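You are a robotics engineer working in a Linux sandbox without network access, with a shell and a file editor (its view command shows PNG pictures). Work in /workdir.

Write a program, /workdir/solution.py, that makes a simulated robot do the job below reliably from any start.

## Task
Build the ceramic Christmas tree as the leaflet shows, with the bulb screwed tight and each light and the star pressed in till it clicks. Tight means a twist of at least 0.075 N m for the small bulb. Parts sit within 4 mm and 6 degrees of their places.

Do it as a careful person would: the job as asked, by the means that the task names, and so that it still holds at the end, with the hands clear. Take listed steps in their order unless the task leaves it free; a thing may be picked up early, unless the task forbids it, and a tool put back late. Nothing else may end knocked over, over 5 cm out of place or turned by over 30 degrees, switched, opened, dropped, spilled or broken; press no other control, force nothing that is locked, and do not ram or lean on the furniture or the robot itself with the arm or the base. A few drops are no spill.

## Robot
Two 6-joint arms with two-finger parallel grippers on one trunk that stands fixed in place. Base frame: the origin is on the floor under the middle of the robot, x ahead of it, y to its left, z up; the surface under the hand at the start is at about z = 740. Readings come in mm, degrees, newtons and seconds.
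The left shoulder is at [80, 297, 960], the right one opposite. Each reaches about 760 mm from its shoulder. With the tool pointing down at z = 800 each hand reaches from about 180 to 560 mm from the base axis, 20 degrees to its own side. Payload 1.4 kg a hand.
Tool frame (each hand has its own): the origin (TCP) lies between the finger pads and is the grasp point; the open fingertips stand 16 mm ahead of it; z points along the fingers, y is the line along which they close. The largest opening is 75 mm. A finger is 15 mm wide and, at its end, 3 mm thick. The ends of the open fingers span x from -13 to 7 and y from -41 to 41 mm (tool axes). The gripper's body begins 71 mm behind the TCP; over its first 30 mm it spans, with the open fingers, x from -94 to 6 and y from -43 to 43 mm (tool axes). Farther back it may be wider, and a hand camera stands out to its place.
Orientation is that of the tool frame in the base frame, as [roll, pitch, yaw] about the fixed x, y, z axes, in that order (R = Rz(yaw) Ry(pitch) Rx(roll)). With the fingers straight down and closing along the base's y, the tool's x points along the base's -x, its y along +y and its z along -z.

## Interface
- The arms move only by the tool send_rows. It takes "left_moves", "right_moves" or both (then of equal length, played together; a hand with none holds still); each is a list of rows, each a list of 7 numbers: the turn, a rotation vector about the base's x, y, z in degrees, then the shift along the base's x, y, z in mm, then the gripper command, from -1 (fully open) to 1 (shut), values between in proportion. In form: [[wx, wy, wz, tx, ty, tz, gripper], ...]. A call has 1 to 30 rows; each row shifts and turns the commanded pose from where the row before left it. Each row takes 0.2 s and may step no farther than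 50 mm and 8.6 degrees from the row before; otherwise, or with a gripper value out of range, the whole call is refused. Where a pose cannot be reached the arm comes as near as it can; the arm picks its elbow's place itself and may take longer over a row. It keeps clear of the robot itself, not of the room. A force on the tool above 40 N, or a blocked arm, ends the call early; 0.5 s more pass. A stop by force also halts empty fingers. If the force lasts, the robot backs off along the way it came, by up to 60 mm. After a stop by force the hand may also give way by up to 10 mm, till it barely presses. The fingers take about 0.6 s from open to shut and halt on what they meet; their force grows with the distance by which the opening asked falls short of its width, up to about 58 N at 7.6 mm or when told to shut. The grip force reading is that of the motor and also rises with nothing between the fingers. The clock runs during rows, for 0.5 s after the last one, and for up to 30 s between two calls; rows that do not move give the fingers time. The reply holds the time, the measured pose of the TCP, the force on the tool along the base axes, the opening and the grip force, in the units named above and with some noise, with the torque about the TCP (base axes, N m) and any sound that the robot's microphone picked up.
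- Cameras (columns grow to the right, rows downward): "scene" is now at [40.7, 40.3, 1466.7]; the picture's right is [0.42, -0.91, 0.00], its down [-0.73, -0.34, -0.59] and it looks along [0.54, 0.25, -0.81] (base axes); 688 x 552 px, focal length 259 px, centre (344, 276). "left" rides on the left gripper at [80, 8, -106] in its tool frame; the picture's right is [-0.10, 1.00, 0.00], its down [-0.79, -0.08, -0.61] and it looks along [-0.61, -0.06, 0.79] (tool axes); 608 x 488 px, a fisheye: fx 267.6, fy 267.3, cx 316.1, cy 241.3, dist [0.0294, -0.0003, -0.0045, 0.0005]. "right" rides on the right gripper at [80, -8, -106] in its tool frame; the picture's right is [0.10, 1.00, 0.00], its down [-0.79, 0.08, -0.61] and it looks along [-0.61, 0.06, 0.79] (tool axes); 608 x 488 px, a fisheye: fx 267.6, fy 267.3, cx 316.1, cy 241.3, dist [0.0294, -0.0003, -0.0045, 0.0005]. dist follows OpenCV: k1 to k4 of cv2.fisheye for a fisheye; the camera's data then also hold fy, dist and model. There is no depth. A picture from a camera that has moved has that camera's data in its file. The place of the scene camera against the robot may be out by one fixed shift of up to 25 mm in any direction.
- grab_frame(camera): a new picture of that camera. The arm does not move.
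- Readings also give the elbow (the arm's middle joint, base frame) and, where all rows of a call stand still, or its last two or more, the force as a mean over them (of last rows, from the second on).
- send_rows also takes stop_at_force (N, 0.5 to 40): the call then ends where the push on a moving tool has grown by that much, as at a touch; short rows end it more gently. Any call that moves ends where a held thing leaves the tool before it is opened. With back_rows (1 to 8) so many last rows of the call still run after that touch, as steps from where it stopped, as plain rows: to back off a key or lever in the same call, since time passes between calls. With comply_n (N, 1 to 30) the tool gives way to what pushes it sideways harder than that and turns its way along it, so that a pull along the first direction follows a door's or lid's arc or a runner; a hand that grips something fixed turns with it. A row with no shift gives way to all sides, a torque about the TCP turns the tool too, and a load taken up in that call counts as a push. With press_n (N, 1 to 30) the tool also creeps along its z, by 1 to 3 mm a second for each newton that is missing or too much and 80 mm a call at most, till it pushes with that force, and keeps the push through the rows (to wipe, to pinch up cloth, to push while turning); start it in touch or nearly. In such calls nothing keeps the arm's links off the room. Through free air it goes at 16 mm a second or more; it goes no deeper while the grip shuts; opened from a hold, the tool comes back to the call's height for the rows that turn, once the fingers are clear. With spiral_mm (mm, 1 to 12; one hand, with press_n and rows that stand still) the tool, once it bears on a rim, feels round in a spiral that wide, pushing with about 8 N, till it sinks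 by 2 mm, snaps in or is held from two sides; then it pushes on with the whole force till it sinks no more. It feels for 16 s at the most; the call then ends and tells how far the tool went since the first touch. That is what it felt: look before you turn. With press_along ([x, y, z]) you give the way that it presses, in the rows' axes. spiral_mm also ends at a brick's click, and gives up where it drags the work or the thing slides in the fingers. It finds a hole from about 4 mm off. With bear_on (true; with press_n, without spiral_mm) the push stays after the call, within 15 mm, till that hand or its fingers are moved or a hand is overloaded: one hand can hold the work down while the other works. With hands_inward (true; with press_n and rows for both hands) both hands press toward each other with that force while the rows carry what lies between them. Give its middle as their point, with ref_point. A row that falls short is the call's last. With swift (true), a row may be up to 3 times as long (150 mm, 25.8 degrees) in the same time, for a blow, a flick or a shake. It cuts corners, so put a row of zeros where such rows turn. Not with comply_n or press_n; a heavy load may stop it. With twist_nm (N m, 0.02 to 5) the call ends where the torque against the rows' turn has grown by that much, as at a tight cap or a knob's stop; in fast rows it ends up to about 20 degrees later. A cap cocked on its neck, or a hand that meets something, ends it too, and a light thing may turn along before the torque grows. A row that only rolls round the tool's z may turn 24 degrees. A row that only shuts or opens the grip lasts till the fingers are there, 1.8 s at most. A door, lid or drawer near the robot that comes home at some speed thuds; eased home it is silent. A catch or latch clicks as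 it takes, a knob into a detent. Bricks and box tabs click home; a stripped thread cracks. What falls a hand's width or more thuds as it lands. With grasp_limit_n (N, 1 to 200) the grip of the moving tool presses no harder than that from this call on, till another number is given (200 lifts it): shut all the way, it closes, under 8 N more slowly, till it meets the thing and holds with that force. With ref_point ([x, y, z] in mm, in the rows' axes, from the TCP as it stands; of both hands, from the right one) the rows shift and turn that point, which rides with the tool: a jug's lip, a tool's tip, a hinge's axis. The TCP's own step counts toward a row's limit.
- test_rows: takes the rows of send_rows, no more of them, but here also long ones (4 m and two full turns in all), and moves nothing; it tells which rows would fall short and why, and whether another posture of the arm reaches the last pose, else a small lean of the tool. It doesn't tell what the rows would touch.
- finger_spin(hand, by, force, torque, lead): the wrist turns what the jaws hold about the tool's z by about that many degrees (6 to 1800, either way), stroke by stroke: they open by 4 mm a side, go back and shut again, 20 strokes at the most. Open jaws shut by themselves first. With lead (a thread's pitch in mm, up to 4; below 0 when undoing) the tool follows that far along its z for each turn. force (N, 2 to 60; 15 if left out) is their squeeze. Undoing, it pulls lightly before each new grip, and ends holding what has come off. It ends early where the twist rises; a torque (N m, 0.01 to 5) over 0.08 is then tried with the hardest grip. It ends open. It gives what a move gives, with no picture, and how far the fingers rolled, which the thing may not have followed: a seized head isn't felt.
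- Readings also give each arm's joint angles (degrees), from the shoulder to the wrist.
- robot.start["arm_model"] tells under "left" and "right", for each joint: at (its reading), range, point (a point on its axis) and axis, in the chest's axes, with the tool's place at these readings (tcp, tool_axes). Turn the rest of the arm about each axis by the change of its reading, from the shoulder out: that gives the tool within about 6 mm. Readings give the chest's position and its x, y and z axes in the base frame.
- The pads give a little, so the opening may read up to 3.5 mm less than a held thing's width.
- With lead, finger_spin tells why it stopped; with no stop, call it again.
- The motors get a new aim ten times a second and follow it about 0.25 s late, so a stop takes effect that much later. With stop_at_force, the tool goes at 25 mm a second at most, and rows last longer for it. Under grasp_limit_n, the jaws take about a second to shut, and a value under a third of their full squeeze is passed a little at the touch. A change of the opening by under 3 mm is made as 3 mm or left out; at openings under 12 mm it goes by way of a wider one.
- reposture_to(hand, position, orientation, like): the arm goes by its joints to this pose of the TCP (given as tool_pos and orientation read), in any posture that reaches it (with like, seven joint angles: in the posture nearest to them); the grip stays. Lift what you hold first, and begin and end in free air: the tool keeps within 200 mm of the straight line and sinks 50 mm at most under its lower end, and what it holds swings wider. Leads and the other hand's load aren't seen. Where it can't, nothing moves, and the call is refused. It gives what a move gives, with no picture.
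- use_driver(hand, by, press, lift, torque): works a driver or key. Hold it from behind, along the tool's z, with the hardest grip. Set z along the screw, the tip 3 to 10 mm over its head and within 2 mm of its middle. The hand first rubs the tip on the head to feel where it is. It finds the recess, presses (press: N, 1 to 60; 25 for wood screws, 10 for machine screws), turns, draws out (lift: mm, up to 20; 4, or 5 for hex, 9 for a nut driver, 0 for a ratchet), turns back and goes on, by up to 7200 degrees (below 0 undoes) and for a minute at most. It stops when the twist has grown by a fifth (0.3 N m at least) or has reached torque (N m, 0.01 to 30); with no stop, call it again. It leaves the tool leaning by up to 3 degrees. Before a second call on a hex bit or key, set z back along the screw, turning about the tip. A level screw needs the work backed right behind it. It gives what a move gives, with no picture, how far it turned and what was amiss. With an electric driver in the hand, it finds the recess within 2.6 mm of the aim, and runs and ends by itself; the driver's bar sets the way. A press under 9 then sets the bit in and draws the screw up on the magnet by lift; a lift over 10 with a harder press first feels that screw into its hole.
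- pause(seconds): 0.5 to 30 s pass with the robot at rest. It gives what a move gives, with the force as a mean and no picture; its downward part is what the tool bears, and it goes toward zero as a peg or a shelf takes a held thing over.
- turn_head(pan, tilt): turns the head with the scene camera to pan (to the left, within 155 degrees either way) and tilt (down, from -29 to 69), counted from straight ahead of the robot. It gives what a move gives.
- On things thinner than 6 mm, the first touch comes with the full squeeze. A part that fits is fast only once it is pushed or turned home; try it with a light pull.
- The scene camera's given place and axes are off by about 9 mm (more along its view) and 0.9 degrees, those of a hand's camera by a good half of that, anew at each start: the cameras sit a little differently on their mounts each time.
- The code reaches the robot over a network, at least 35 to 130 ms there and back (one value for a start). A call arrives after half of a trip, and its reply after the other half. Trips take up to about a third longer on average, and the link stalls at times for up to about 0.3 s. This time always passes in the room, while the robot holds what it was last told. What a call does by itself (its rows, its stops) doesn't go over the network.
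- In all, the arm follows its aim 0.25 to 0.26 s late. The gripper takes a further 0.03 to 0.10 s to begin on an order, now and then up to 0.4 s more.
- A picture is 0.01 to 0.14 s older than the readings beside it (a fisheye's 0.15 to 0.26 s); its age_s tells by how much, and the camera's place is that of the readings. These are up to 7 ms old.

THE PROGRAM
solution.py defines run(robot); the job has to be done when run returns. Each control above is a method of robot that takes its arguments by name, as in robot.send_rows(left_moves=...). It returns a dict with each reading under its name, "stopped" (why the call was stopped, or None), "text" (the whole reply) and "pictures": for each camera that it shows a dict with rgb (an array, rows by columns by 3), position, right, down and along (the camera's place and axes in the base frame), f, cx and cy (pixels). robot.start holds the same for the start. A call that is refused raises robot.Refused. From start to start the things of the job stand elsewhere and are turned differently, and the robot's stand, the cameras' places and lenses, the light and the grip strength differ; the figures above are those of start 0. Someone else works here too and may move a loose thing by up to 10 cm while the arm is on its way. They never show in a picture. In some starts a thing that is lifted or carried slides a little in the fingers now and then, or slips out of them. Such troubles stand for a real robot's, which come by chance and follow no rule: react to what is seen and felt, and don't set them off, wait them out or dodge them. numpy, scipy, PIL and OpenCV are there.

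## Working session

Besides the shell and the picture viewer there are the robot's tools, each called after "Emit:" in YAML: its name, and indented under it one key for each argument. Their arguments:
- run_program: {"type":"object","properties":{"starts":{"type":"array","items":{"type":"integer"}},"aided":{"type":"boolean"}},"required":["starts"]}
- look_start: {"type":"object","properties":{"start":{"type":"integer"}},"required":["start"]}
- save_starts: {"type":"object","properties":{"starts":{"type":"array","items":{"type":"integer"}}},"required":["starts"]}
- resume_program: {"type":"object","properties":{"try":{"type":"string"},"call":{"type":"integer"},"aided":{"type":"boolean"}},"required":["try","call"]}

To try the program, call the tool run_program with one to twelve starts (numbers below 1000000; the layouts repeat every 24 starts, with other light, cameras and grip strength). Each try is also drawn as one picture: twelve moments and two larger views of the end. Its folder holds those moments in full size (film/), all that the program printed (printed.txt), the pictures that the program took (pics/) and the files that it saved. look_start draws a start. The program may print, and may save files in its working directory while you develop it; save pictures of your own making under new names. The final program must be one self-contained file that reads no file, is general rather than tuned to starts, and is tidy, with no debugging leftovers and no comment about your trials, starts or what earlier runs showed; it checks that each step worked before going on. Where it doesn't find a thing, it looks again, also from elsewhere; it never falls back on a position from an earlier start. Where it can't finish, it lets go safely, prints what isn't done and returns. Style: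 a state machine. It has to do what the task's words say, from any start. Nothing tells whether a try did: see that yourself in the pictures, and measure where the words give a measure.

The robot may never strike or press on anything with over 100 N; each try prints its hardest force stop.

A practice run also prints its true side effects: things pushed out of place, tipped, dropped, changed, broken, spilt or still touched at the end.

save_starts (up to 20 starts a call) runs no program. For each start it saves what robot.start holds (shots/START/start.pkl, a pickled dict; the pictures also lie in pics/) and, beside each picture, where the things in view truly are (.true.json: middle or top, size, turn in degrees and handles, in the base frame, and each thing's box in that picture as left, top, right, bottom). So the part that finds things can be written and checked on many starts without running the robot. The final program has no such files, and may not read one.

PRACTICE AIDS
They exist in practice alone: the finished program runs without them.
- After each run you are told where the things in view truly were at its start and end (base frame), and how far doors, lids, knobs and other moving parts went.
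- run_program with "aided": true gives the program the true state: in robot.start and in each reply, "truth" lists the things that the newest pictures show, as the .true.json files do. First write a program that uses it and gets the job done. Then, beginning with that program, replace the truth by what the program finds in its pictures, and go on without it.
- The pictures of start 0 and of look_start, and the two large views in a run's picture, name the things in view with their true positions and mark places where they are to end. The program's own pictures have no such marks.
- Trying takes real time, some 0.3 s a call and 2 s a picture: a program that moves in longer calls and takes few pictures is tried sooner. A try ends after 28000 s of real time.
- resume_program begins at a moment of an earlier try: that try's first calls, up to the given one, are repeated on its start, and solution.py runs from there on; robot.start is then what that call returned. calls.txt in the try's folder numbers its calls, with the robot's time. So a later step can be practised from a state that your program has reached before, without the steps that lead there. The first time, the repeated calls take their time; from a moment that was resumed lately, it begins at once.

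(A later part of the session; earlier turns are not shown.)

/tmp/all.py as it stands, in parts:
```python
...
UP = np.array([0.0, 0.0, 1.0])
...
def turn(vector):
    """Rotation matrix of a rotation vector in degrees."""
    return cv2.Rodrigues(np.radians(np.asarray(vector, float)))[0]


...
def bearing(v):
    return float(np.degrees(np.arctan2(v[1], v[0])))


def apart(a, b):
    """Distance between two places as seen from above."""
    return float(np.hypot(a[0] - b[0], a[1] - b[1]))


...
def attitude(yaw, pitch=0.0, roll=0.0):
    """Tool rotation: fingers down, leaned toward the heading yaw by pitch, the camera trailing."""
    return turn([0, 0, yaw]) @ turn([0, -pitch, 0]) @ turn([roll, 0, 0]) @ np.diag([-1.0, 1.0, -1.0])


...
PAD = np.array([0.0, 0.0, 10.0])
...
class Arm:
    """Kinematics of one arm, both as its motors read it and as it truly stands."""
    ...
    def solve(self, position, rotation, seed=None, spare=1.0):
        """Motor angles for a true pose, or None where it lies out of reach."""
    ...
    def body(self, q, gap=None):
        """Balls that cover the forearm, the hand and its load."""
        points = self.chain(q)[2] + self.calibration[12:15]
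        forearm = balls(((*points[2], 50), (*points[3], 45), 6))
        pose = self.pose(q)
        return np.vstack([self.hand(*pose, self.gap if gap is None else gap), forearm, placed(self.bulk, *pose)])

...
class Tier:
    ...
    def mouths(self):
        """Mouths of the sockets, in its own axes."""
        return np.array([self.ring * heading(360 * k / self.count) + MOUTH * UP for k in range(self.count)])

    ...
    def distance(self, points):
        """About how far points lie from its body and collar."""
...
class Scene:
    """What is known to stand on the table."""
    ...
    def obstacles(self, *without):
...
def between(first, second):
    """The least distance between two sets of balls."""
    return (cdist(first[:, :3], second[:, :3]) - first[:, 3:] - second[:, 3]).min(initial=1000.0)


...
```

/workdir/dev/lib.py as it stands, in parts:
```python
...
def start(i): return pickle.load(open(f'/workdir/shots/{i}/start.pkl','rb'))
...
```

View /workdir/start0/pics/000_scene.png

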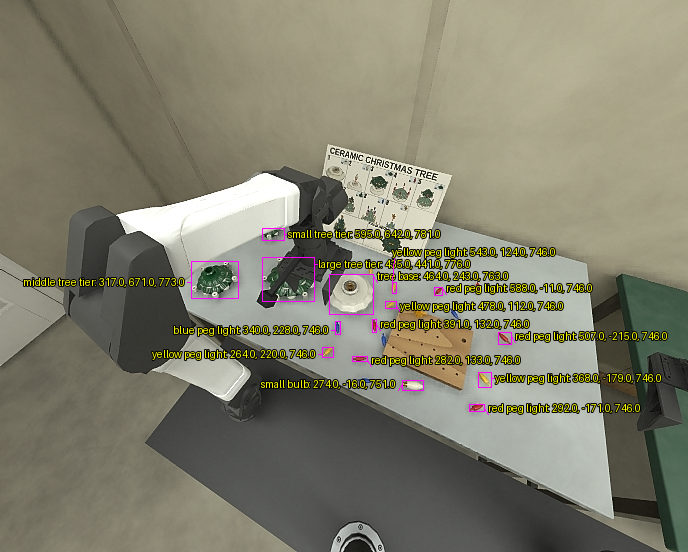

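```bash
cd /workdir; cat dev/xlib.py; for f in 11 12 13 14 15; do echo "--- e$f"; cat dev/ex/e$f.py | cut -c1-260; done
```

```text
class Shim:
    def __init__(s,robot):
        s.r=robot; s.start=robot.start if 'arm_model' in robot.start and robot.start['time_s']<0.5 else START0; s.Refused=robot.Refused
    def __getattr__(s,k): return getattr(s.r,k)
class XRig(Rig):
    def __init__(s,robot,grips=(-1,-1)):
        s.log=[]; Rig.__init__(s,Shim(robot))
        for a,g in zip(s.arms,grips):
            a.calibration=np.array(CAL0[a.name]); a.grip=g
            if 'left_tool_pos' in robot.start:
                a.q=np.array(robot.start[a.name+'_joint angles'])[JOINTS]; a.read(robot.start); a.aim=a.q.copy()
    def take(s,r):
        Rig.take(s,r); s.log.append(dict(r={k:v for k,v in r.items() if k!='pictures'},q=[a.q.copy() for a in s.arms],drift=[a.drift.copy() for a in s.arms]))
        if r['stopped']: print('  STOP',r['stopped'])
        t=[l for l in r['text'].split('\n') if not l.startswith(('left_','right_','chest','head','time_s','left joints','right joints','stopped in','stops so far'))]
        t=' | '.join(t)
        if t.strip() not in('taken',''): print('  TEXT',t[:300])
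        return r
    def play(s,arm,path,still=2,**o):
        r=Rig.play(s,arm,path,still,**o); s.log[-1]['aim']=[a.aim.copy() for a in s.arms]; return r
    def grab(s,arm,tag='',names=()):
        n=arm if isinstance(arm,str) else arm.name
        r=s.robot.grab_frame(camera=n)
        s.log.append(dict(pic=n,tag=tag,q=[a.q.copy() for a in s.arms],drift=[a.drift.copy() for a in s.arms],pose=[a.pose() for a in s.arms],truth=r.get('truth')))
        T=r.get('truth') or []
        if isinstance(T,dict): T=T.get('things',[])
        s.truth=T
        for t in T:
            for nm,at in names:
                if nm in t['name'] and np.linalg.norm(np.array(t['centre'])-at)<60: print('  TRUTH',tag,t['name'],t['centre'],t['yaw'],t['tilt'])
        return r['pictures'][n]
    def show(s,arm,tag=''):
        p,R=arm.pose(); print(tag,'#%d'%len(s.log),arm.name[0],p,'z',R[:,2],'lag',arm.aim-arm.q,'F',arm.force,'gap',arm.gap,s.reply[arm.name+'_finger_force'])
    def goto(s,arm,p,R,speed=35,**o):
        q=arm.solve(np.array(p,float),R)
        if q is None: q=arm.solve(np.array(p,float),R,arm.home)
        if q is None: raise Trouble('ik %s'%(p,))
        return s.follow(arm,[q],speed,**o)
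    def save(s): pickle.dump(s.log,open('log.pkl','wb'))
def run(robot):
    x=XRig(robot,GRIPS)
    if 'STATE' in globals():
        for k,a in enumerate(x.arms): a.aim=np.array(STATE['aim'][k]); a.drift=np.array(STATE['drift'][k])
    try: experiment(x,x.left,x.right)
    finally: x.save()
GRIPS=(-1,-1)
def find(x,name,near=None,cam='scene'):
    x.grab(cam); c=[t for t in x.truth if name in t['name']]
    if near is not None: c.sort(key=lambda t:np.linalg.norm(np.array(t['centre'])[:2]-np.array(near)[:2]))
    if not c: print('  not seen',name); return None
    print('  FOUND',c[0]['name'],c[0]['centre'],c[0]['yaw'],c[0]['tilt'],c[0]['foot_top_z']); return c[0]
def view(x,arm,target,dist,yaw,ang,beta=20,roll=0,tag='',names=()):
    R=attitude(yaw,ang-37.7+beta,roll); d=turn([0,0,yaw])@np.array([np.sin(np.radians(ang)),0,-np.cos(np.radians(ang))])
    x.goto(arm,np.array(target)-d*dist-R@arm.mount()[0],R,still=3); x.grab(arm,tag,names)
def radial(arm,p): return bearing(np.array(p[:2])-arm.foot[:2])
def lower(x,arm,depth,limit,step=1.5,point=np.zeros(3),show=True):
    p0,R0=arm.pose(); p0=p0+R0@point; f0=arm.force[2]
    for k in range(1,int(depth/step)+8):
        p,R=arm.pose(); p=p+R@point
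        if p0[2]-p[2]>depth: break
        x.nudge(arm,np.r_[0.7*(p0-p)[:2],-step],point,still=1)
        p,R=arm.pose()
        if show: print('   low',p+R@point,'F',arm.force)
        if arm.force[2]-f0>limit: break
STIFF=np.array([6.5,6.5,6.5,0.21,0.18,0.18])
def load(arm,force,point):
    at,Rm,P,X=arm.chain(arm.q); return np.cross(X,at+Rm@point-P)@force*1e-3/STIFF
def tp(arm,point):
    p,R=arm.pose(); return p+R@point
def swing(x,arm,point,by,lift=0,speed=20):
    p,R=arm.pose(); c=p+R@point+[0,0,lift]; q=arm.q; path=[]
    for a in np.linspace(0,by,int(abs(by)/8)+2):
        A=turn([0,0,a])@R; q=arm.solve(c-A@point,A,q); path.append(q)
    x.follow(arm,path,speed)

def look(x,a): return View(x.grab(a),a)
LINK=np.array([0.02,0.02,0.02,0.85,1.5,0.0])
def push(x,arm,force,point,Rgoal,gain=0.8):
    at,Rm,P,X=arm.chain(arm.q); J=np.cross(X,at+Rm@point-P); tau=J@force*1e-3
    now=(arm.aim-arm.q)*STIFF; Rt=arm.pose(arm.q-LINK*now)[1]; err=turn_of(Rgoal@Rt.T)
    dq=np.linalg.solve(np.vstack([np.radians(J.T),X.T]),np.r_[0,0,0,gain*err])
    x.play(arm,x.steps(arm,arm.aim,arm.q+tau/STIFF+LINK*(tau-now)+dq,12),1); return err
BULB_CAP=[[(0,4.6),(1,5.5),(11,5.5)]]
BULB_GLASS=[[(11,7.0),(16,9.2),(22,10.7),(28,11),(34,10.4),(40,8.6),(46,6),(50,3.8),(51,2)]]
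BRASS=[[(0,10.8)]]; BRASS_HOLE=[[(-0.5,6.3)]]
def tpick(x,a,G,A,h,gap,force=200,touch=True):
    x.jaws(a,gap); x.goto(a,G-A@h+[0,0,60],A); x.move(a,G-A@h+[0,0,10],A,15); x.settle(a,G+[0,0,6],h); x.grab(a)
    lower(x,a,10 if touch else 5,1.5,1.2,h,False); x.jaws(a,0,force); x.show(a,'gripped'); x.grab(a)
    p,Rm=a.pose(); x.move(a,p+[0,0,70],Rm,15)
--- e11
GRIPS=(1,1)
def experiment(x,L,R):
    L.aim=np.array([5.7,27.62,103.75,34.81,78.82,-29.54]); R.aim=np.array([52.15,43.52,94.86,-12.6,87.23,1.13])
    tip=np.array([16.93,0,25.75]); G=tp(R,tip)+[3.19,-.52,0]; x.settle(R,G,tip,0.4,8); x.grab(R); x.grab(L)
    lower(x,R,22,2.5,1.2,tip); x.show(R,'touch'); x.grab(R); x.grab(L); find(x,'red',G,'left')
    q0=R.q.copy()
    for F in (3,5,7,9,11,13,15,18):
        x.play(R,[q0+load(R,[0,0,-F],tip)],2); print(F,R.force,tp(R,tip),R.aim-R.q,'L',L.force)
    x.grab(R); x.grab(L); find(x,'red',G,'left'); find(x,'large',G,'left')
    x.play(R,[R.q.copy()],2); x.jaws(R,24); x.show(R,'open'); p,Rm=R.pose(); x.move(R,p+[0,0,10]-30*Rm[:,2],Rm,15,still=3); x.grab(R); find(x,'red',G,'left')
--- e12
GRIPS=(1,1)
def look(x,a): return View(x.grab(a),a)
def measure(x,L,R,tip,S0,colour='red'):
    r,l=look(x,R),look(x,L); P0=r.tool_at+r.tool_axes@tip
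    sr=sight(r,'white',SOCKET,S0,UP,7); sl=sight(l,'dark',SOCKET_HOLE,S0,UP,7); pr=sight(r,colour,LIGHT_FOOT,P0,UP,6); pl=sight(l,colour,LIGHT_FOOT,P0,UP,7)
    S=crossing(r,sr[0],l,sl[0]); P=crossing(r,pr[0],l,pl[0]); print('  S',S,'S-P',S-P,'kin',P-P0,np.array([a[1] for a in (sr,sl,pr,pl)])); return S,P
def experiment(x,L,R):
    L.aim=np.array([5.7,27.62,103.75,34.81,78.82,-29.54]); R.aim=np.array([52.15,43.52,94.86,-12.6,87.23,1.13])
    tip=np.array([16.93,0,25.75]); S=np.array([410,171,799.]); x.nudge(R,[0,0,3],tip,still=3)
    for k in range(4):
        S,P=measure(x,L,R,tip,S)
        if np.linalg.norm((S-P)[:2])<0.5: break
        x.settle(R,tp(R,tip)+S-P+[0,0,6],tip,0.4,8); x.play(R,[],1)
    G=tp(R,tip)+S-P; print('G',G)
    for k in range(14):
        p=tp(R,tip); x.nudge(R,np.r_[0.6*(G-p)[:2],-1.5],tip,still=1); print('   ',tp(R,tip)-G,R.force,(R.aim-R.q)[3:])
        if (R.aim-R.q)[3]>2 or R.force[2]>4: break
    measure(x,L,R,tip,S); find(x,'red',G,'left')
    q0=R.q.copy()
    for F in (3,5,7,9,11,13,15,18):
        x.play(R,[q0+load(R,[0,0,-F],tip)],2); print(F,R.force,tp(R,tip)-G)
    x.grab(R); x.grab(L); find(x,'red',G,'left'); find(x,'large',G,'left')
    x.play(R,x.steps(R,R.aim,q0,10),2); x.jaws(R,24); x.show(R,'open'); p,Rm=R.pose(); x.move(R,p+[0,0,10]-30*Rm[:,2],Rm,15,still=3); x.grab(R); find(x,'red',G,'left')
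--- e13
STATE= {'aim': [[5.7, 27.62, 103.75, 34.81, 78.82, -29.54], [52.053, 45.41, 94.335, -12.6, 87.23, 1.13]], 'drift': [[0.0, 0.0, 0.94, -1.0, 0.0, 0.15], [-1.0, 1.0, -0.39, -1.0, -0.02, 0.67]]}
GRIPS=(1,1)
def experiment(x,L,R):
    tip=np.array([16.93,0,25.75]); G=np.array([410.67,172.61,801.91]); A=attitude(bearing(G-R.foot),55)
    for F in (4,4,7,10,13,16,19,22,25,28):
        e=push(x,R,np.array([0,0,-F]),tip,A); print(F,R.force,tp(R,tip)-G,e)
        if F in (10,19,28): find(x,'red',G,'left')
    x.grab(R)
    for F in (15,5,0): push(x,R,np.array([0,0,-F]),tip,A)
    for F in (3,6):
        e=push(x,R,np.array([0,0,F]),tip,A); print(F,R.force,tp(R,tip)-G,e); find(x,'red',G,'left')
--- e14
def experiment(x,L,R):
    v=None; c=np.array([274,-16,751.]); A=attitude(106,0); x.goto(R,c+[0,0,90],A,still=3); v=look(x,R)
    o=c-25.5*heading(-74); a=heading(-74)
    for k in range(3):
        P,N=outline(v,BULB_GLASS,o,a); m=o+28*a
        s,sc,part=fit_edges(v,'white',P,N,[[5,0,0],[0,5,0],np.cross([0,0,.2],P-m)]); a=turn([0,0,np.degrees(.2*s[2])])@a; o=m+[5*s[0],5*s[1],0]-28*a; print(s,sc,part,o,bearing(a))
    G=o+28*a; h=np.array([0,0,6.]); A=attitude(bearing(-a),0)
    tpick(x,R,G,A,h,36,20); find(x,'bulb',cam='right')
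    G=np.array([370,-60,758.4+11]); A=attitude(115,0); x.goto(R,G-A@h+[0,0,50],A); x.move(R,G-A@h+[0,0,8],A,15); x.settle(R,G+[0,0,5],h); lower(x,R,10,1.5,1.2,h,False); x.jaws(R,36)
    p,Rm=R.pose(); x.move(R,p+[0,0,60],Rm,15,still=3); t=find(x,'bulb',cam='right'); v=look(x,R)
    a=heading(-65); o=G-28*a
    for k in range(3):
        P,N=outline(v,BULB_GLASS,o,a); m=o+28*a
        s,sc,part=fit_edges(v,'white',P,N,[[5,0,0],[0,5,0],np.cross([0,0,.2],P-m)]); a=turn([0,0,np.degrees(.2*s[2])])@a; o=m+[5*s[0],5*s[1],0]-28*a; print(s,sc,part,o,bearing(a))
    G=o+28*a; A=attitude(bearing(a),-35); h=np.array([1.1,0,8.4]); tpick(x,R,G,A,h,36,30); find(x,'bulb',cam='right')
    a=a*np.cos(np.radians(4))-UP*np.sin(np.radians(4)); down=A.T@-a; tip=h+28*down; pitch=np.degrees(np.arctan2(down[0],down[2])); print(tip,pitch)
    S=np.array([464,243,787.]); st=bearing(R.foot-S); AL=attitude(st+90,20)
    x.goto(L,S-AL@L.mount()[0]-130*heading(st+90)+[0,0,110]+60*heading(st+180)+[0,0,20],AL)
    A=attitude(st+180,pitch); x.goto(R,S+[0,0,60]-40*heading(st+180)-A@tip,A); x.move(R,S+[0,0,30]-A@tip,A,15,still=3); x.grab(R); x.grab(L)
    x.move(R,S+[0,0,12]-A@tip,A,15,still=3); x.grab(R); x.grab(L); find(x,'bulb',cam='left')
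--- e15
STATE= {'aim': [[-0.385, 34.692, 90.736, 42.168, 78.036, -35.491], [52.089, 62.558, 61.862, -2.585, 87.057, 1.13]], 'drift': [[-1.0, 1.0, -1.0, -1.0, 1.0, 1.0], [1.0, 1.0, 1.0, -1.0, -0.1, -1.0]]}
GRIPS=(-1,1)
def measure(x,L,R,tip,S0):
    r,l=look(x,R),look(x,L); P0=r.tool_at+r.tool_axes@tip; T=[[(-3,10.8),(0,10.8)]]
    sr=sight(r,'yellow',T,S0,UP,7); sl=sight(l,'yellow',[[(-12,10.8),(0,10.8)]],S0,UP,7); pr=sight(r,'yellow',BULB_CAP,P0,UP,7); pl=sight(l,'yellow',BULB_CAP,P0,UP,7)
    S=crossing(r,sr[0],l,sl[0]); P=crossing(r,pr[0],l,pl[0]); print('  S',S,'S-P',S-P,'kin',P-P0,np.array([a[1] for a in (sr,sl,pr,pl)])); return S,P
def experiment(x,L,R):
    tip=np.array([25.1,0,22.82]); S=np.array([464,243,787.]); print(tp(R,tip)); x.jaws(L,0)
    A=attitude(bearing(S-R.foot),59); G=tp(R,tip)+[0,0,-20]
    for k in range(4):
        S,P=measure(x,L,R,tip,S)
        if k and np.linalg.norm((S-P)[:2])<0.6: break
        G=G+np.r_[(S-P)[:2],0] if k else tp(R,tip)+S-P
        x.follow(R,[R.solve(G+[-2,2,24]-A@tip,A),R.solve(G+[0,0,20]-A@tip,A),R.solve(G+[0,0,11]-A@tip,A)],8,still=3); print('   at',tp(R,tip)-G)
    h=(P-S)[2]; G=G+[0,0,11-h]
    x.follow(R,[R.solve(G+[0,0,-3]-A@tip,A)],3); print(tp(R,tip)-G,R.force); find(x,'bulb',cam='left')
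    for F in (2,3,4): push(x,R,np.array([0,0,-F]),tip,A); print(F,tp(R,tip)-G,R.force)
    find(x,'bulb',cam='left'); x.grab(R); push(x,R,np.zeros(3),tip,A); x.jaws(R,36); find(x,'bulb',cam='left')
    p,Rm=R.pose(); x.move(R,p+[0,0,20]-50*Rm[:,2],Rm,15); x.goto(R,[330,-100,950],attitude(30,20)); find(x,'bulb',cam='left')
```

```bash
cd /workdir; cat dev/t_find.py; cat dev/t_ba0.py dev/t_ba.py; cat dev/mont.py; cat dev/drawlib.py
```

```text
from lib import *
import time
for run in sys.argv[1:] or ('026_start0','027_start2','027_start15','027_start22','027_start1'):
    b,V,S=load(run); st=int(run.split('start')[1]); T=truth(st); sc=Scene(); sc.board=b.scene.board
    vs=[V[i] for i,e in enumerate(V.entries) if e['state']=='survey'][:10]; t=time.time()
    stars=distinct([s for v in vs for s in stars_in(v,sc)]); sc.star=stars[0] if stars else None; t1=time.time()
    per=[lights_in(v,sc) for v in vs]; L=distinct([l for p in per for l in p]); t2=time.time()
    allb=[l for v in vs for l in bulbs_in(v,sc)]; B=distinct(allb); t3=time.time()
    leaf=find_leaflet(vs); G=discs(vs,'green',762,leaf); C=discs(vs,'cream',758,leaf); t4=time.time()
    print(run,[sum(l.kind==c for l in L) for c in COLOURS],np.diff([t,t1,t2,t3,t4]),'star',[(s.foot-on_board(sc.board,STAR_HOLE),round(s.yaw-sc.board[2]),round(s.part,2)) for s in stars],'leaf',leaf and (leaf[0][0]-150,leaf[0][1],leaf[2][1]))
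    E=[]
    for l in L:
        c=l.foot+20*l.axes[:,2]; t=min([t for t in T if l.kind in t['name']] or [None],key=lambda t:apart(t['centre'],c) if t else 0); n=sum(apart(m.middle,l.middle)<10 for p in per for m in p); flips=sum(apart(m.middle,l.middle)<10 and abs(wrap(m.yaw-l.yaw))>90 for p in per for m in p)
        if t and apart(t['centre'],c)<25: E.append([*(c-t['centre']),wrap(l.yaw-t['yaw'])*l.lying,l.part,n,flips])
        else: print('   extra',l.kind,c,round(l.yaw),round(l.part,2),n,flips)
    E=np.array(E); print('  offs',E[:,:2].mean(0),'sd',E[:,:2].std(0),'yaw',E[:,3].round(),'z',abs(E[:,2]).max().round(1),'part',E[:,4].min().round(2),'n',E[:,5].astype(int),'flips',E[:,6].sum())
    o=np.r_[E[:,:2].mean(0),0]; tb=[t for t in T if 'bulb' in t['name']][0]
    print('  bulb',[((x.middle-tb['centre']-o).round(1)[:2],round(x.yaw),round(x.part,2)) for x in allb])
    for c,r in G+C:
        t=min([t for t in T if 'tree' in t['name']],key=lambda t:apart(t['centre'],c)); print('  disc',round(r),t['name'][:6],(c-t['centre']-o)[:2].round(),end=';')
    print()
    for tier in sc.tiers:
        t=[t for t in T if tier.kind[:5] in t['name'] and 'tier' in t['name']][0]; tc=np.array(t['centre'])-6.4*heading(t['yaw'])*(tier.count==5); r=[]
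        for v in vs:
            tier.foot=np.r_[tc[:2]+8,740]; n=fit_tier(v,tier,25)
            if n: r.append((n,*(tier.foot-tc-o)[:2].round(1),round(tier.lift,1),round(wrap(tier.yaw-t['yaw'],360/tier.count))))
        print('   ',tier.kind,[tuple(map(float,x)) for x in r])
    t=[t for t in T if 'base' in t['name']][0]; r=[]
    for v in vs:
        sc.base.foot=np.r_[np.array(t['centre'][:2])+o[:2]+4,740]
        if np.linalg.norm(sc.base.foot-v.at)<450 and fit_base(v,sc.base,10): r.append((sc.base.foot-t['centre']-o)[:2].round(1))
    print('    base',*r)
from lib import *
D={}
for run in ('026_start0','027_start2','027_start15','027_start22','027_start1'):
    b,V,S=load(run); B=b.scene.board; sc=Scene(); sc.board=B; st=int(run.split('start')[1]); T=truth(st); obs=[]
    vs=V[:]; sc.star=distinct([s for v in vs[:10] for s in stars_in(v,sc)])[0]
    per=[[l for l in lights_in(v,sc) if l.part>.95 and l.lying and l.foot[2]<750] for v in vs]
    marks=[l for l in distinct([l for p in per for l in p]) if sum(apart(m.middle,l.middle)<14 and m.kind==l.kind for p in per for m in p)>2]
    for v,p in zip(vs,per):
        h=dark_holes(v,on_board(B,BOARD_MIDDLE),140); d=cdist(h,on_board(B,BOARD_HOLES)); ok=d.min(1)<14
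        li=[(k,v.project(m.middle)) for m in p for k,l in enumerate(marks) if apart(m.middle,l.middle)<16 and m.kind==l.kind and abs(wrap(m.yaw-l.yaw))<30]
        obs.append(dict(arm=v.arm.name,bent=v.bent,hn=d.argmin(1)[ok],hp=v.project(h[ok]),ln=[k for k,_ in li],lp=np.array([x for _,x in li]).reshape(-1,2),state=v.e['state'],K=(v.focal,v.centre,v.dist)))
    D[run]=dict(obs=obs,marks=np.array([l.middle for l in marks]),board=B,cal={a.name:a.calibration for a in b.rig.arms},st=st)
pickle.dump(D,open('/tmp/ba.pkl','wb'))
from lib import *
from scipy.optimize import least_squares as ls
D=pickle.load(open('/tmp/ba.pkl','rb'))
EXT={'none':0,'lens':4,'gain':6,'sag':5,'len':5}
def fit(run,exts,show=False):
    d=D[run]; A={n:Arm(n,start(d['st'])) for n in('left','right')}; M=len(d['marks']); ne=sum(EXT[e] for e in exts); v=View.__new__(View); P=17+ne
    for o in d['obs']:
        a=A[o['arm']]; at,fa,pts,ax=a.chain(o['bent']); cen=np.vstack([(pts[1:5]+pts[2:6])/2,at+fa@[-38,0,-105]]); w=np.array([11.8,8.8,4.4,3.9,6.9])/1000
        o['tau']=np.array([0]+[ax[i]@cross(UP,w[i-1:]@(cen[i-1:]-pts[i])) for i in range(1,6)]); o['dirs']=np.array([unit(pts[2]-pts[1]),unit(pts[3]-pts[2]),unit(pts[4]-pts[3]),fa[:,2],fa[:,0]])
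    def res(x,split=False):
        out=[]; marks=np.c_[x[3:3+2*M].reshape(M,2),d['marks'][:,2]]; C={n:x[3+2*M+k*P:3+2*M+(k+1)*P] for k,n in enumerate(A)}
        for o in d['obs']:
            c=C[o['arm']]; v.arm=A[o['arm']]; v.focal,v.centre,v.dist=o['K']; q=o['bent']; i=17; sh=0
            for e in exts:
                p=c[i:i+EXT[e]]; i+=EXT[e]
                if e=='lens': v.focal=v.focal*(1+.02*p[0]); v.centre=v.centre+5*p[1:3]; v.dist=v.dist+[.02*p[3],0,0,0]
                if e=='gain': q=q+.02*p*(q-v.arm.home)
                if e=='sag': q=q+np.r_[0,p]*[0,.2,.2,1,1,1]*o['tau']
                if e=='len': sh=4*p@o['dirs']
            v.bent=q; v.place(c[:17]); v.at=v.at+sh
            out.append(np.r_[(v.project(on_board(x[:3],BOARD_HOLES[o['hn']]))-o['hp']).ravel(),(v.project(marks[o['ln']])-o['lp']).ravel()])
        if split: return out
        return np.concatenate(out+[np.r_[c[:17]/SPREAD,c[17:]] for c in C.values()])
    x=np.concatenate([d['board'],d['marks'][:,:2].ravel()]+[np.r_[d['cal'][n],np.zeros(ne)] for n in A])
    for tol in (5,2,1.5,1.5):
        r=res(x); J=np.array([res(x+1e-2*e)-r for e in np.eye(len(x))]).T*100; w=1/(1+(r/tol)**2); w[-2*P:]=1; x=x-np.linalg.solve((J.T*w)@J,(J.T*w)@r)
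    R=res(x,True); e={n:np.abs(np.concatenate([r for r,o in zip(R,d['obs']) if o['arm']==n])).mean() for n in A}
    print(run[4:],exts,'L %.2f R %.2f'%(e['left'],e['right']),x[3+2*M+17:3+2*M+P].round(1),x[3+2*M+P+17:].round(1))
    if show: print('   ',*['%s%.1f'%(o['arm'][0],np.abs(r).mean()) for r,o in zip(R,d['obs']) if len(r)])
if __name__=='__main__':
  for run in D:
    for ex in (['none'],['lens'],['gain'],['sag'],['len']): fit(run,ex,ex==['none'])
import sys,cv2,numpy as np
# usage: mont.py out cols scale rot(0/1) [crop=x0,y0,x1,y1] files...
out,cols,sc,rot=sys.argv[1],int(sys.argv[2]),float(sys.argv[3]),int(sys.argv[4]); fs=sys.argv[5:]
crop=None
if fs[0].startswith('crop='): crop=[int(v) for v in fs[0][5:].split(',')]; fs=fs[1:]
ims=[]
for f in fs:
    im=cv2.imread(f)
    if crop: im=im[crop[1]:crop[3],crop[0]:crop[2]]
    if rot: im=im[::-1,::-1]
    im=cv2.resize(im,None,fx=sc,fy=sc,interpolation=cv2.INTER_CUBIC if sc>1 else cv2.INTER_AREA)
    cv2.putText(im,f.split('/')[-1][:-4],(4,14),0,0.5,(255,0,255),1); ims.append(im)
h=max(i.shape[0] for i in ims); w=max(i.shape[1] for i in ims)
W=np.zeros((h*((len(ims)+cols-1)//cols),w*cols,3),np.uint8)
for k,i in enumerate(ims): W[k//cols*h:k//cols*h+i.shape[0],k%cols*w:k%cols*w+i.shape[1]]=i
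cv2.imwrite(out,W)
from lib import *
import time
def draw(v,items,c,half=40,k=6):
    c=np.round(v.project(c)).astype(int); im=cv2.resize(v.rgb[c[1]-half:c[1]+half,c[0]-half:c[0]+half,::-1].clip(0,255).astype(np.uint8),None,fx=k,fy=k,interpolation=cv2.INTER_CUBIC)
    for sh,o,a in items:
        P,N=outline(v,sh,o,a)
        for p in v.project(P): cv2.circle(im,tuple(np.round((p-c+half+.5)*k-.5).astype(int)),1,(255,255,0),-1)
    return im[::-1,::-1]
if __name__=='__main__':
  out=[]
  for run,kr,kl in (('017','093_right','094_left'),('017','102_right','103_left'),('018','115_right','116_left'),('018','135_right','136_left')):
    V=views(run+'_start0'); r,l=V[kr],V[kl]; S0=np.array([411,171,799.]); P0=r.tool_at+r.tool_axes@[16.93,0,25.75]; t=time.time()
    sr=sight(r,'white',SOCKET,S0,UP,7); sl=sight(l,'dark',SOCKET_HOLE,S0,UP,7); pr=sight(r,'red',LIGHT_FOOT,P0,UP,6); pl=sight(l,'red',LIGHT_FOOT,P0,UP,7)
    S=crossing(r,sr[0],l,sl[0]); P=crossing(r,pr[0],l,pl[0]); print(S,P,S-P,'kin',P-P0,[round(a[1],2) for a in (sr,sl,pr,pl)],round(time.time()-t,2))
    out.append(np.vstack([draw(r,[(SOCKET,sr[0],UP),(LIGHT_FOOT,pr[0],UP)],(S+P)/2),draw(l,[(SOCKET_HOLE,sl[0],UP),(LIGHT_FOOT,pl[0],UP)],(S+P)/2)]))
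  cv2.imwrite('/tmp/m.png',np.hstack(out))
```

```bash
cd /workdir/dev; cat > t_clear.py <<'E'
from lib import *
L,R=[Arm(n,start(0)) for n in('left','right')]
sc=Scene(); sc.surveyed=True; sc.board=np.array([300,-500,0.])
for site in ([464,243],[400,330],[480,150]):
  site=np.array(site,float); sc.base.foot=np.r_[site,740]; th=bearing(R.foot-sc.base.foot); print(site,round(th),round(apart(site,L.foot)),round(apart(site,R.foot)))
  for t in sc.tiers: t.foot=None
  for t,gap in zip(sc.tiers,(49,33,16)):
    t.foot=np.r_[site,t.seat]; t.axes=turn([0,0,th]); t.filled=list(range(1,t.count)); mouth=t.foot+t.axes@t.mouths()[0]
    for P in (45,55,65):
      A=attitude(th+180,P); g=mouth+(17-11.5)*UP-A@[3,0,16]; qr=R.solve(g,A); qr2=R.solve(g+30*UP,A)
      if qr is None: print(t.kind,P,'unreach'); continue
      br=np.vstack([R.body(qr,24),R.body(qr2,24)]); t.filled=[]; ob=sc.obstacles(); out=[]
      tr=min(x.distance(br[:,:3]).__sub__(br[:,3]).min() for x in ob.tiers)
      for off in (90,110,70):
       for lp in (10,25,40):
        B=attitude(th+off,lp); ql=L.solve(t.neck-B@PAD,B); B0=attitude(th+off+360/t.count,lp); q0=L.solve(t.neck-B0@PAD,B0)
        out.append('--' if ql is None else '%d%s'%(between(L.body(ql,gap),br),'' if q0 is not None else '*'))
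      print('  ',t.kind,P,'tree %.0f'%tr,out,qr.round())
    t.filled=list(range(t.count))
E
python3 t_clear.py
```

```text
[464. 243.] -127 408 677
   large tier 45 tree 8 ['29', '28', '29', '29', '20', '15', '17', '20', '31'] [53. 48. 83.  3. 90.  0.]
   large tier 55 tree 8 ['46', '46', '50', '46', '37', '31', '34', '41', '53'] [ 53.  45.  97. -18.  90.   0.]
   large tier 65 tree 8 ['54', '53', '52', '54', '49', '43', '51', '55', '56'] [ 53.  45. 107. -38.  90.   0.]
   middle tier 45 tree 9 ['7', '7', '9', '7', '0', '0', '0', '-1', '9'] [53. 48. 69. 17. 90.  0.]
   middle tier 55 tree 9 ['24', '24', '29', '24', '14', '11', '15', '19', '30'] [53. 42. 86. -4. 90.  0.]
   middle tier 65 tree 8 ['39', '38', '37', '39', '29', '22', '30', '38', '42'] [ 53.  40.  99. -25.  90.   0.]
   small tier 45 tree 8 ['-8', '-6', '-4', '-8', '-12', '-18', '-16', '-12', '-4'] [53. 52. 49. 33. 90.  0.]
   small tier 55 tree 9 ['6', '6', '12', '6', '-2', '0', '0', '1', '12'] [53. 43. 73.  9. 90.  0.]
   small tier 65 tree 9 ['23', '22', '29', '23', '13', '9', '16', '22', '31'] [ 53.  38.  88. -13.  90.   0.]
[400. 330.] -118 341 716
   large tier 45 tree 8 ['29', '28', '29', '29', '20', '15', '17', '20', '31'] [62. 56. 66. 11. 90.  0.]
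   large tier 55 tree 8 ['46', '46', '50', '46', '37', '31', '34', '41', '53'] [ 62.  52.  83. -11.  90.   0.]
   large tier 65 tree 8 ['54', '53', '52', '54', '49', '43', '51', '55', '56'] [ 62.  51.  94. -31.  90.   0.]
   middle tier 45 tree 9 ['7', '7', '9', '7', '0', '0', '0', '-1', '9'] [62. 60. 47. 28. 90.  0.]
   middle tier 55 tree 9 ['24', '24', '29', '24', '14', '11', '15', '19', '30'] [62. 51. 70.  3. 90.  0.]
   middle tier 65 tree 8 ['39', '38', '37', '39', '29', '22', '30', '38', '42'] [ 62.  47.  85. -18.  90.   0.]
small tier 45 unreach
   small tier 55 tree 9 ['6', '6', '12', '6', '-2', '0', '0', '1', '12'] [62. 54. 52. 18. 90.  0.]
   small tier 65 tree 9 ['23', '22', '29', '23', '13', '9', '16', '22', '31'] [62. 47. 73. -6. 90.  0.]
[480. 150.] -133 446 616
   large tier 45 tree 8 ['29', '28', '29', '29', '20', '15', '17', '20', '31'] [ 47.  36. 104.  -6.  90.   0.]
   large tier 55 tree 8 ['46', '46', '50', '46', '37', '31', '34', '41', '53'] [ 47.  35. 116. -27.  90.   0.]
   large tier 65 tree 8 ['54', '53', '52', '54', '49', '43', '51', '55', '56'] [ 47.  37. 124. -47.  90.   0.]
   middle tier 45 tree 9 ['7', '7', '9', '7', '0', '0', '0', '-1', '9'] [47. 34. 93.  7. 90.  0.]
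   middle tier 55 tree 8 ['24', '24', '29', '24', '14', '11', '15', '19', '30'] [ 47.  30. 106. -13.  90.   0.]
   middle tier 65 tree 8 ['39', '38', '37', '39', '29', '22', '30', '38', '42'] [ 47.  30. 117. -33.  90.   0.]
   small tier 45 tree 8 ['-8', '-6', '-4', '-8*', '-12*', '-18*', '-16', '-12', '-4'] [47. 35. 79. 20. 90.  0.]
   small tier 55 tree 9 ['6', '6', '12', '6*', '-2*', '0*', '0', '1', '12'] [47. 29. 95. -0. 90.  0.]
   small tier 65 tree 9 ['23', '22', '29', '23*', '13*', '9*', '16', '22', '31'] [ 47.  27. 108. -20.  90.   0.]
```

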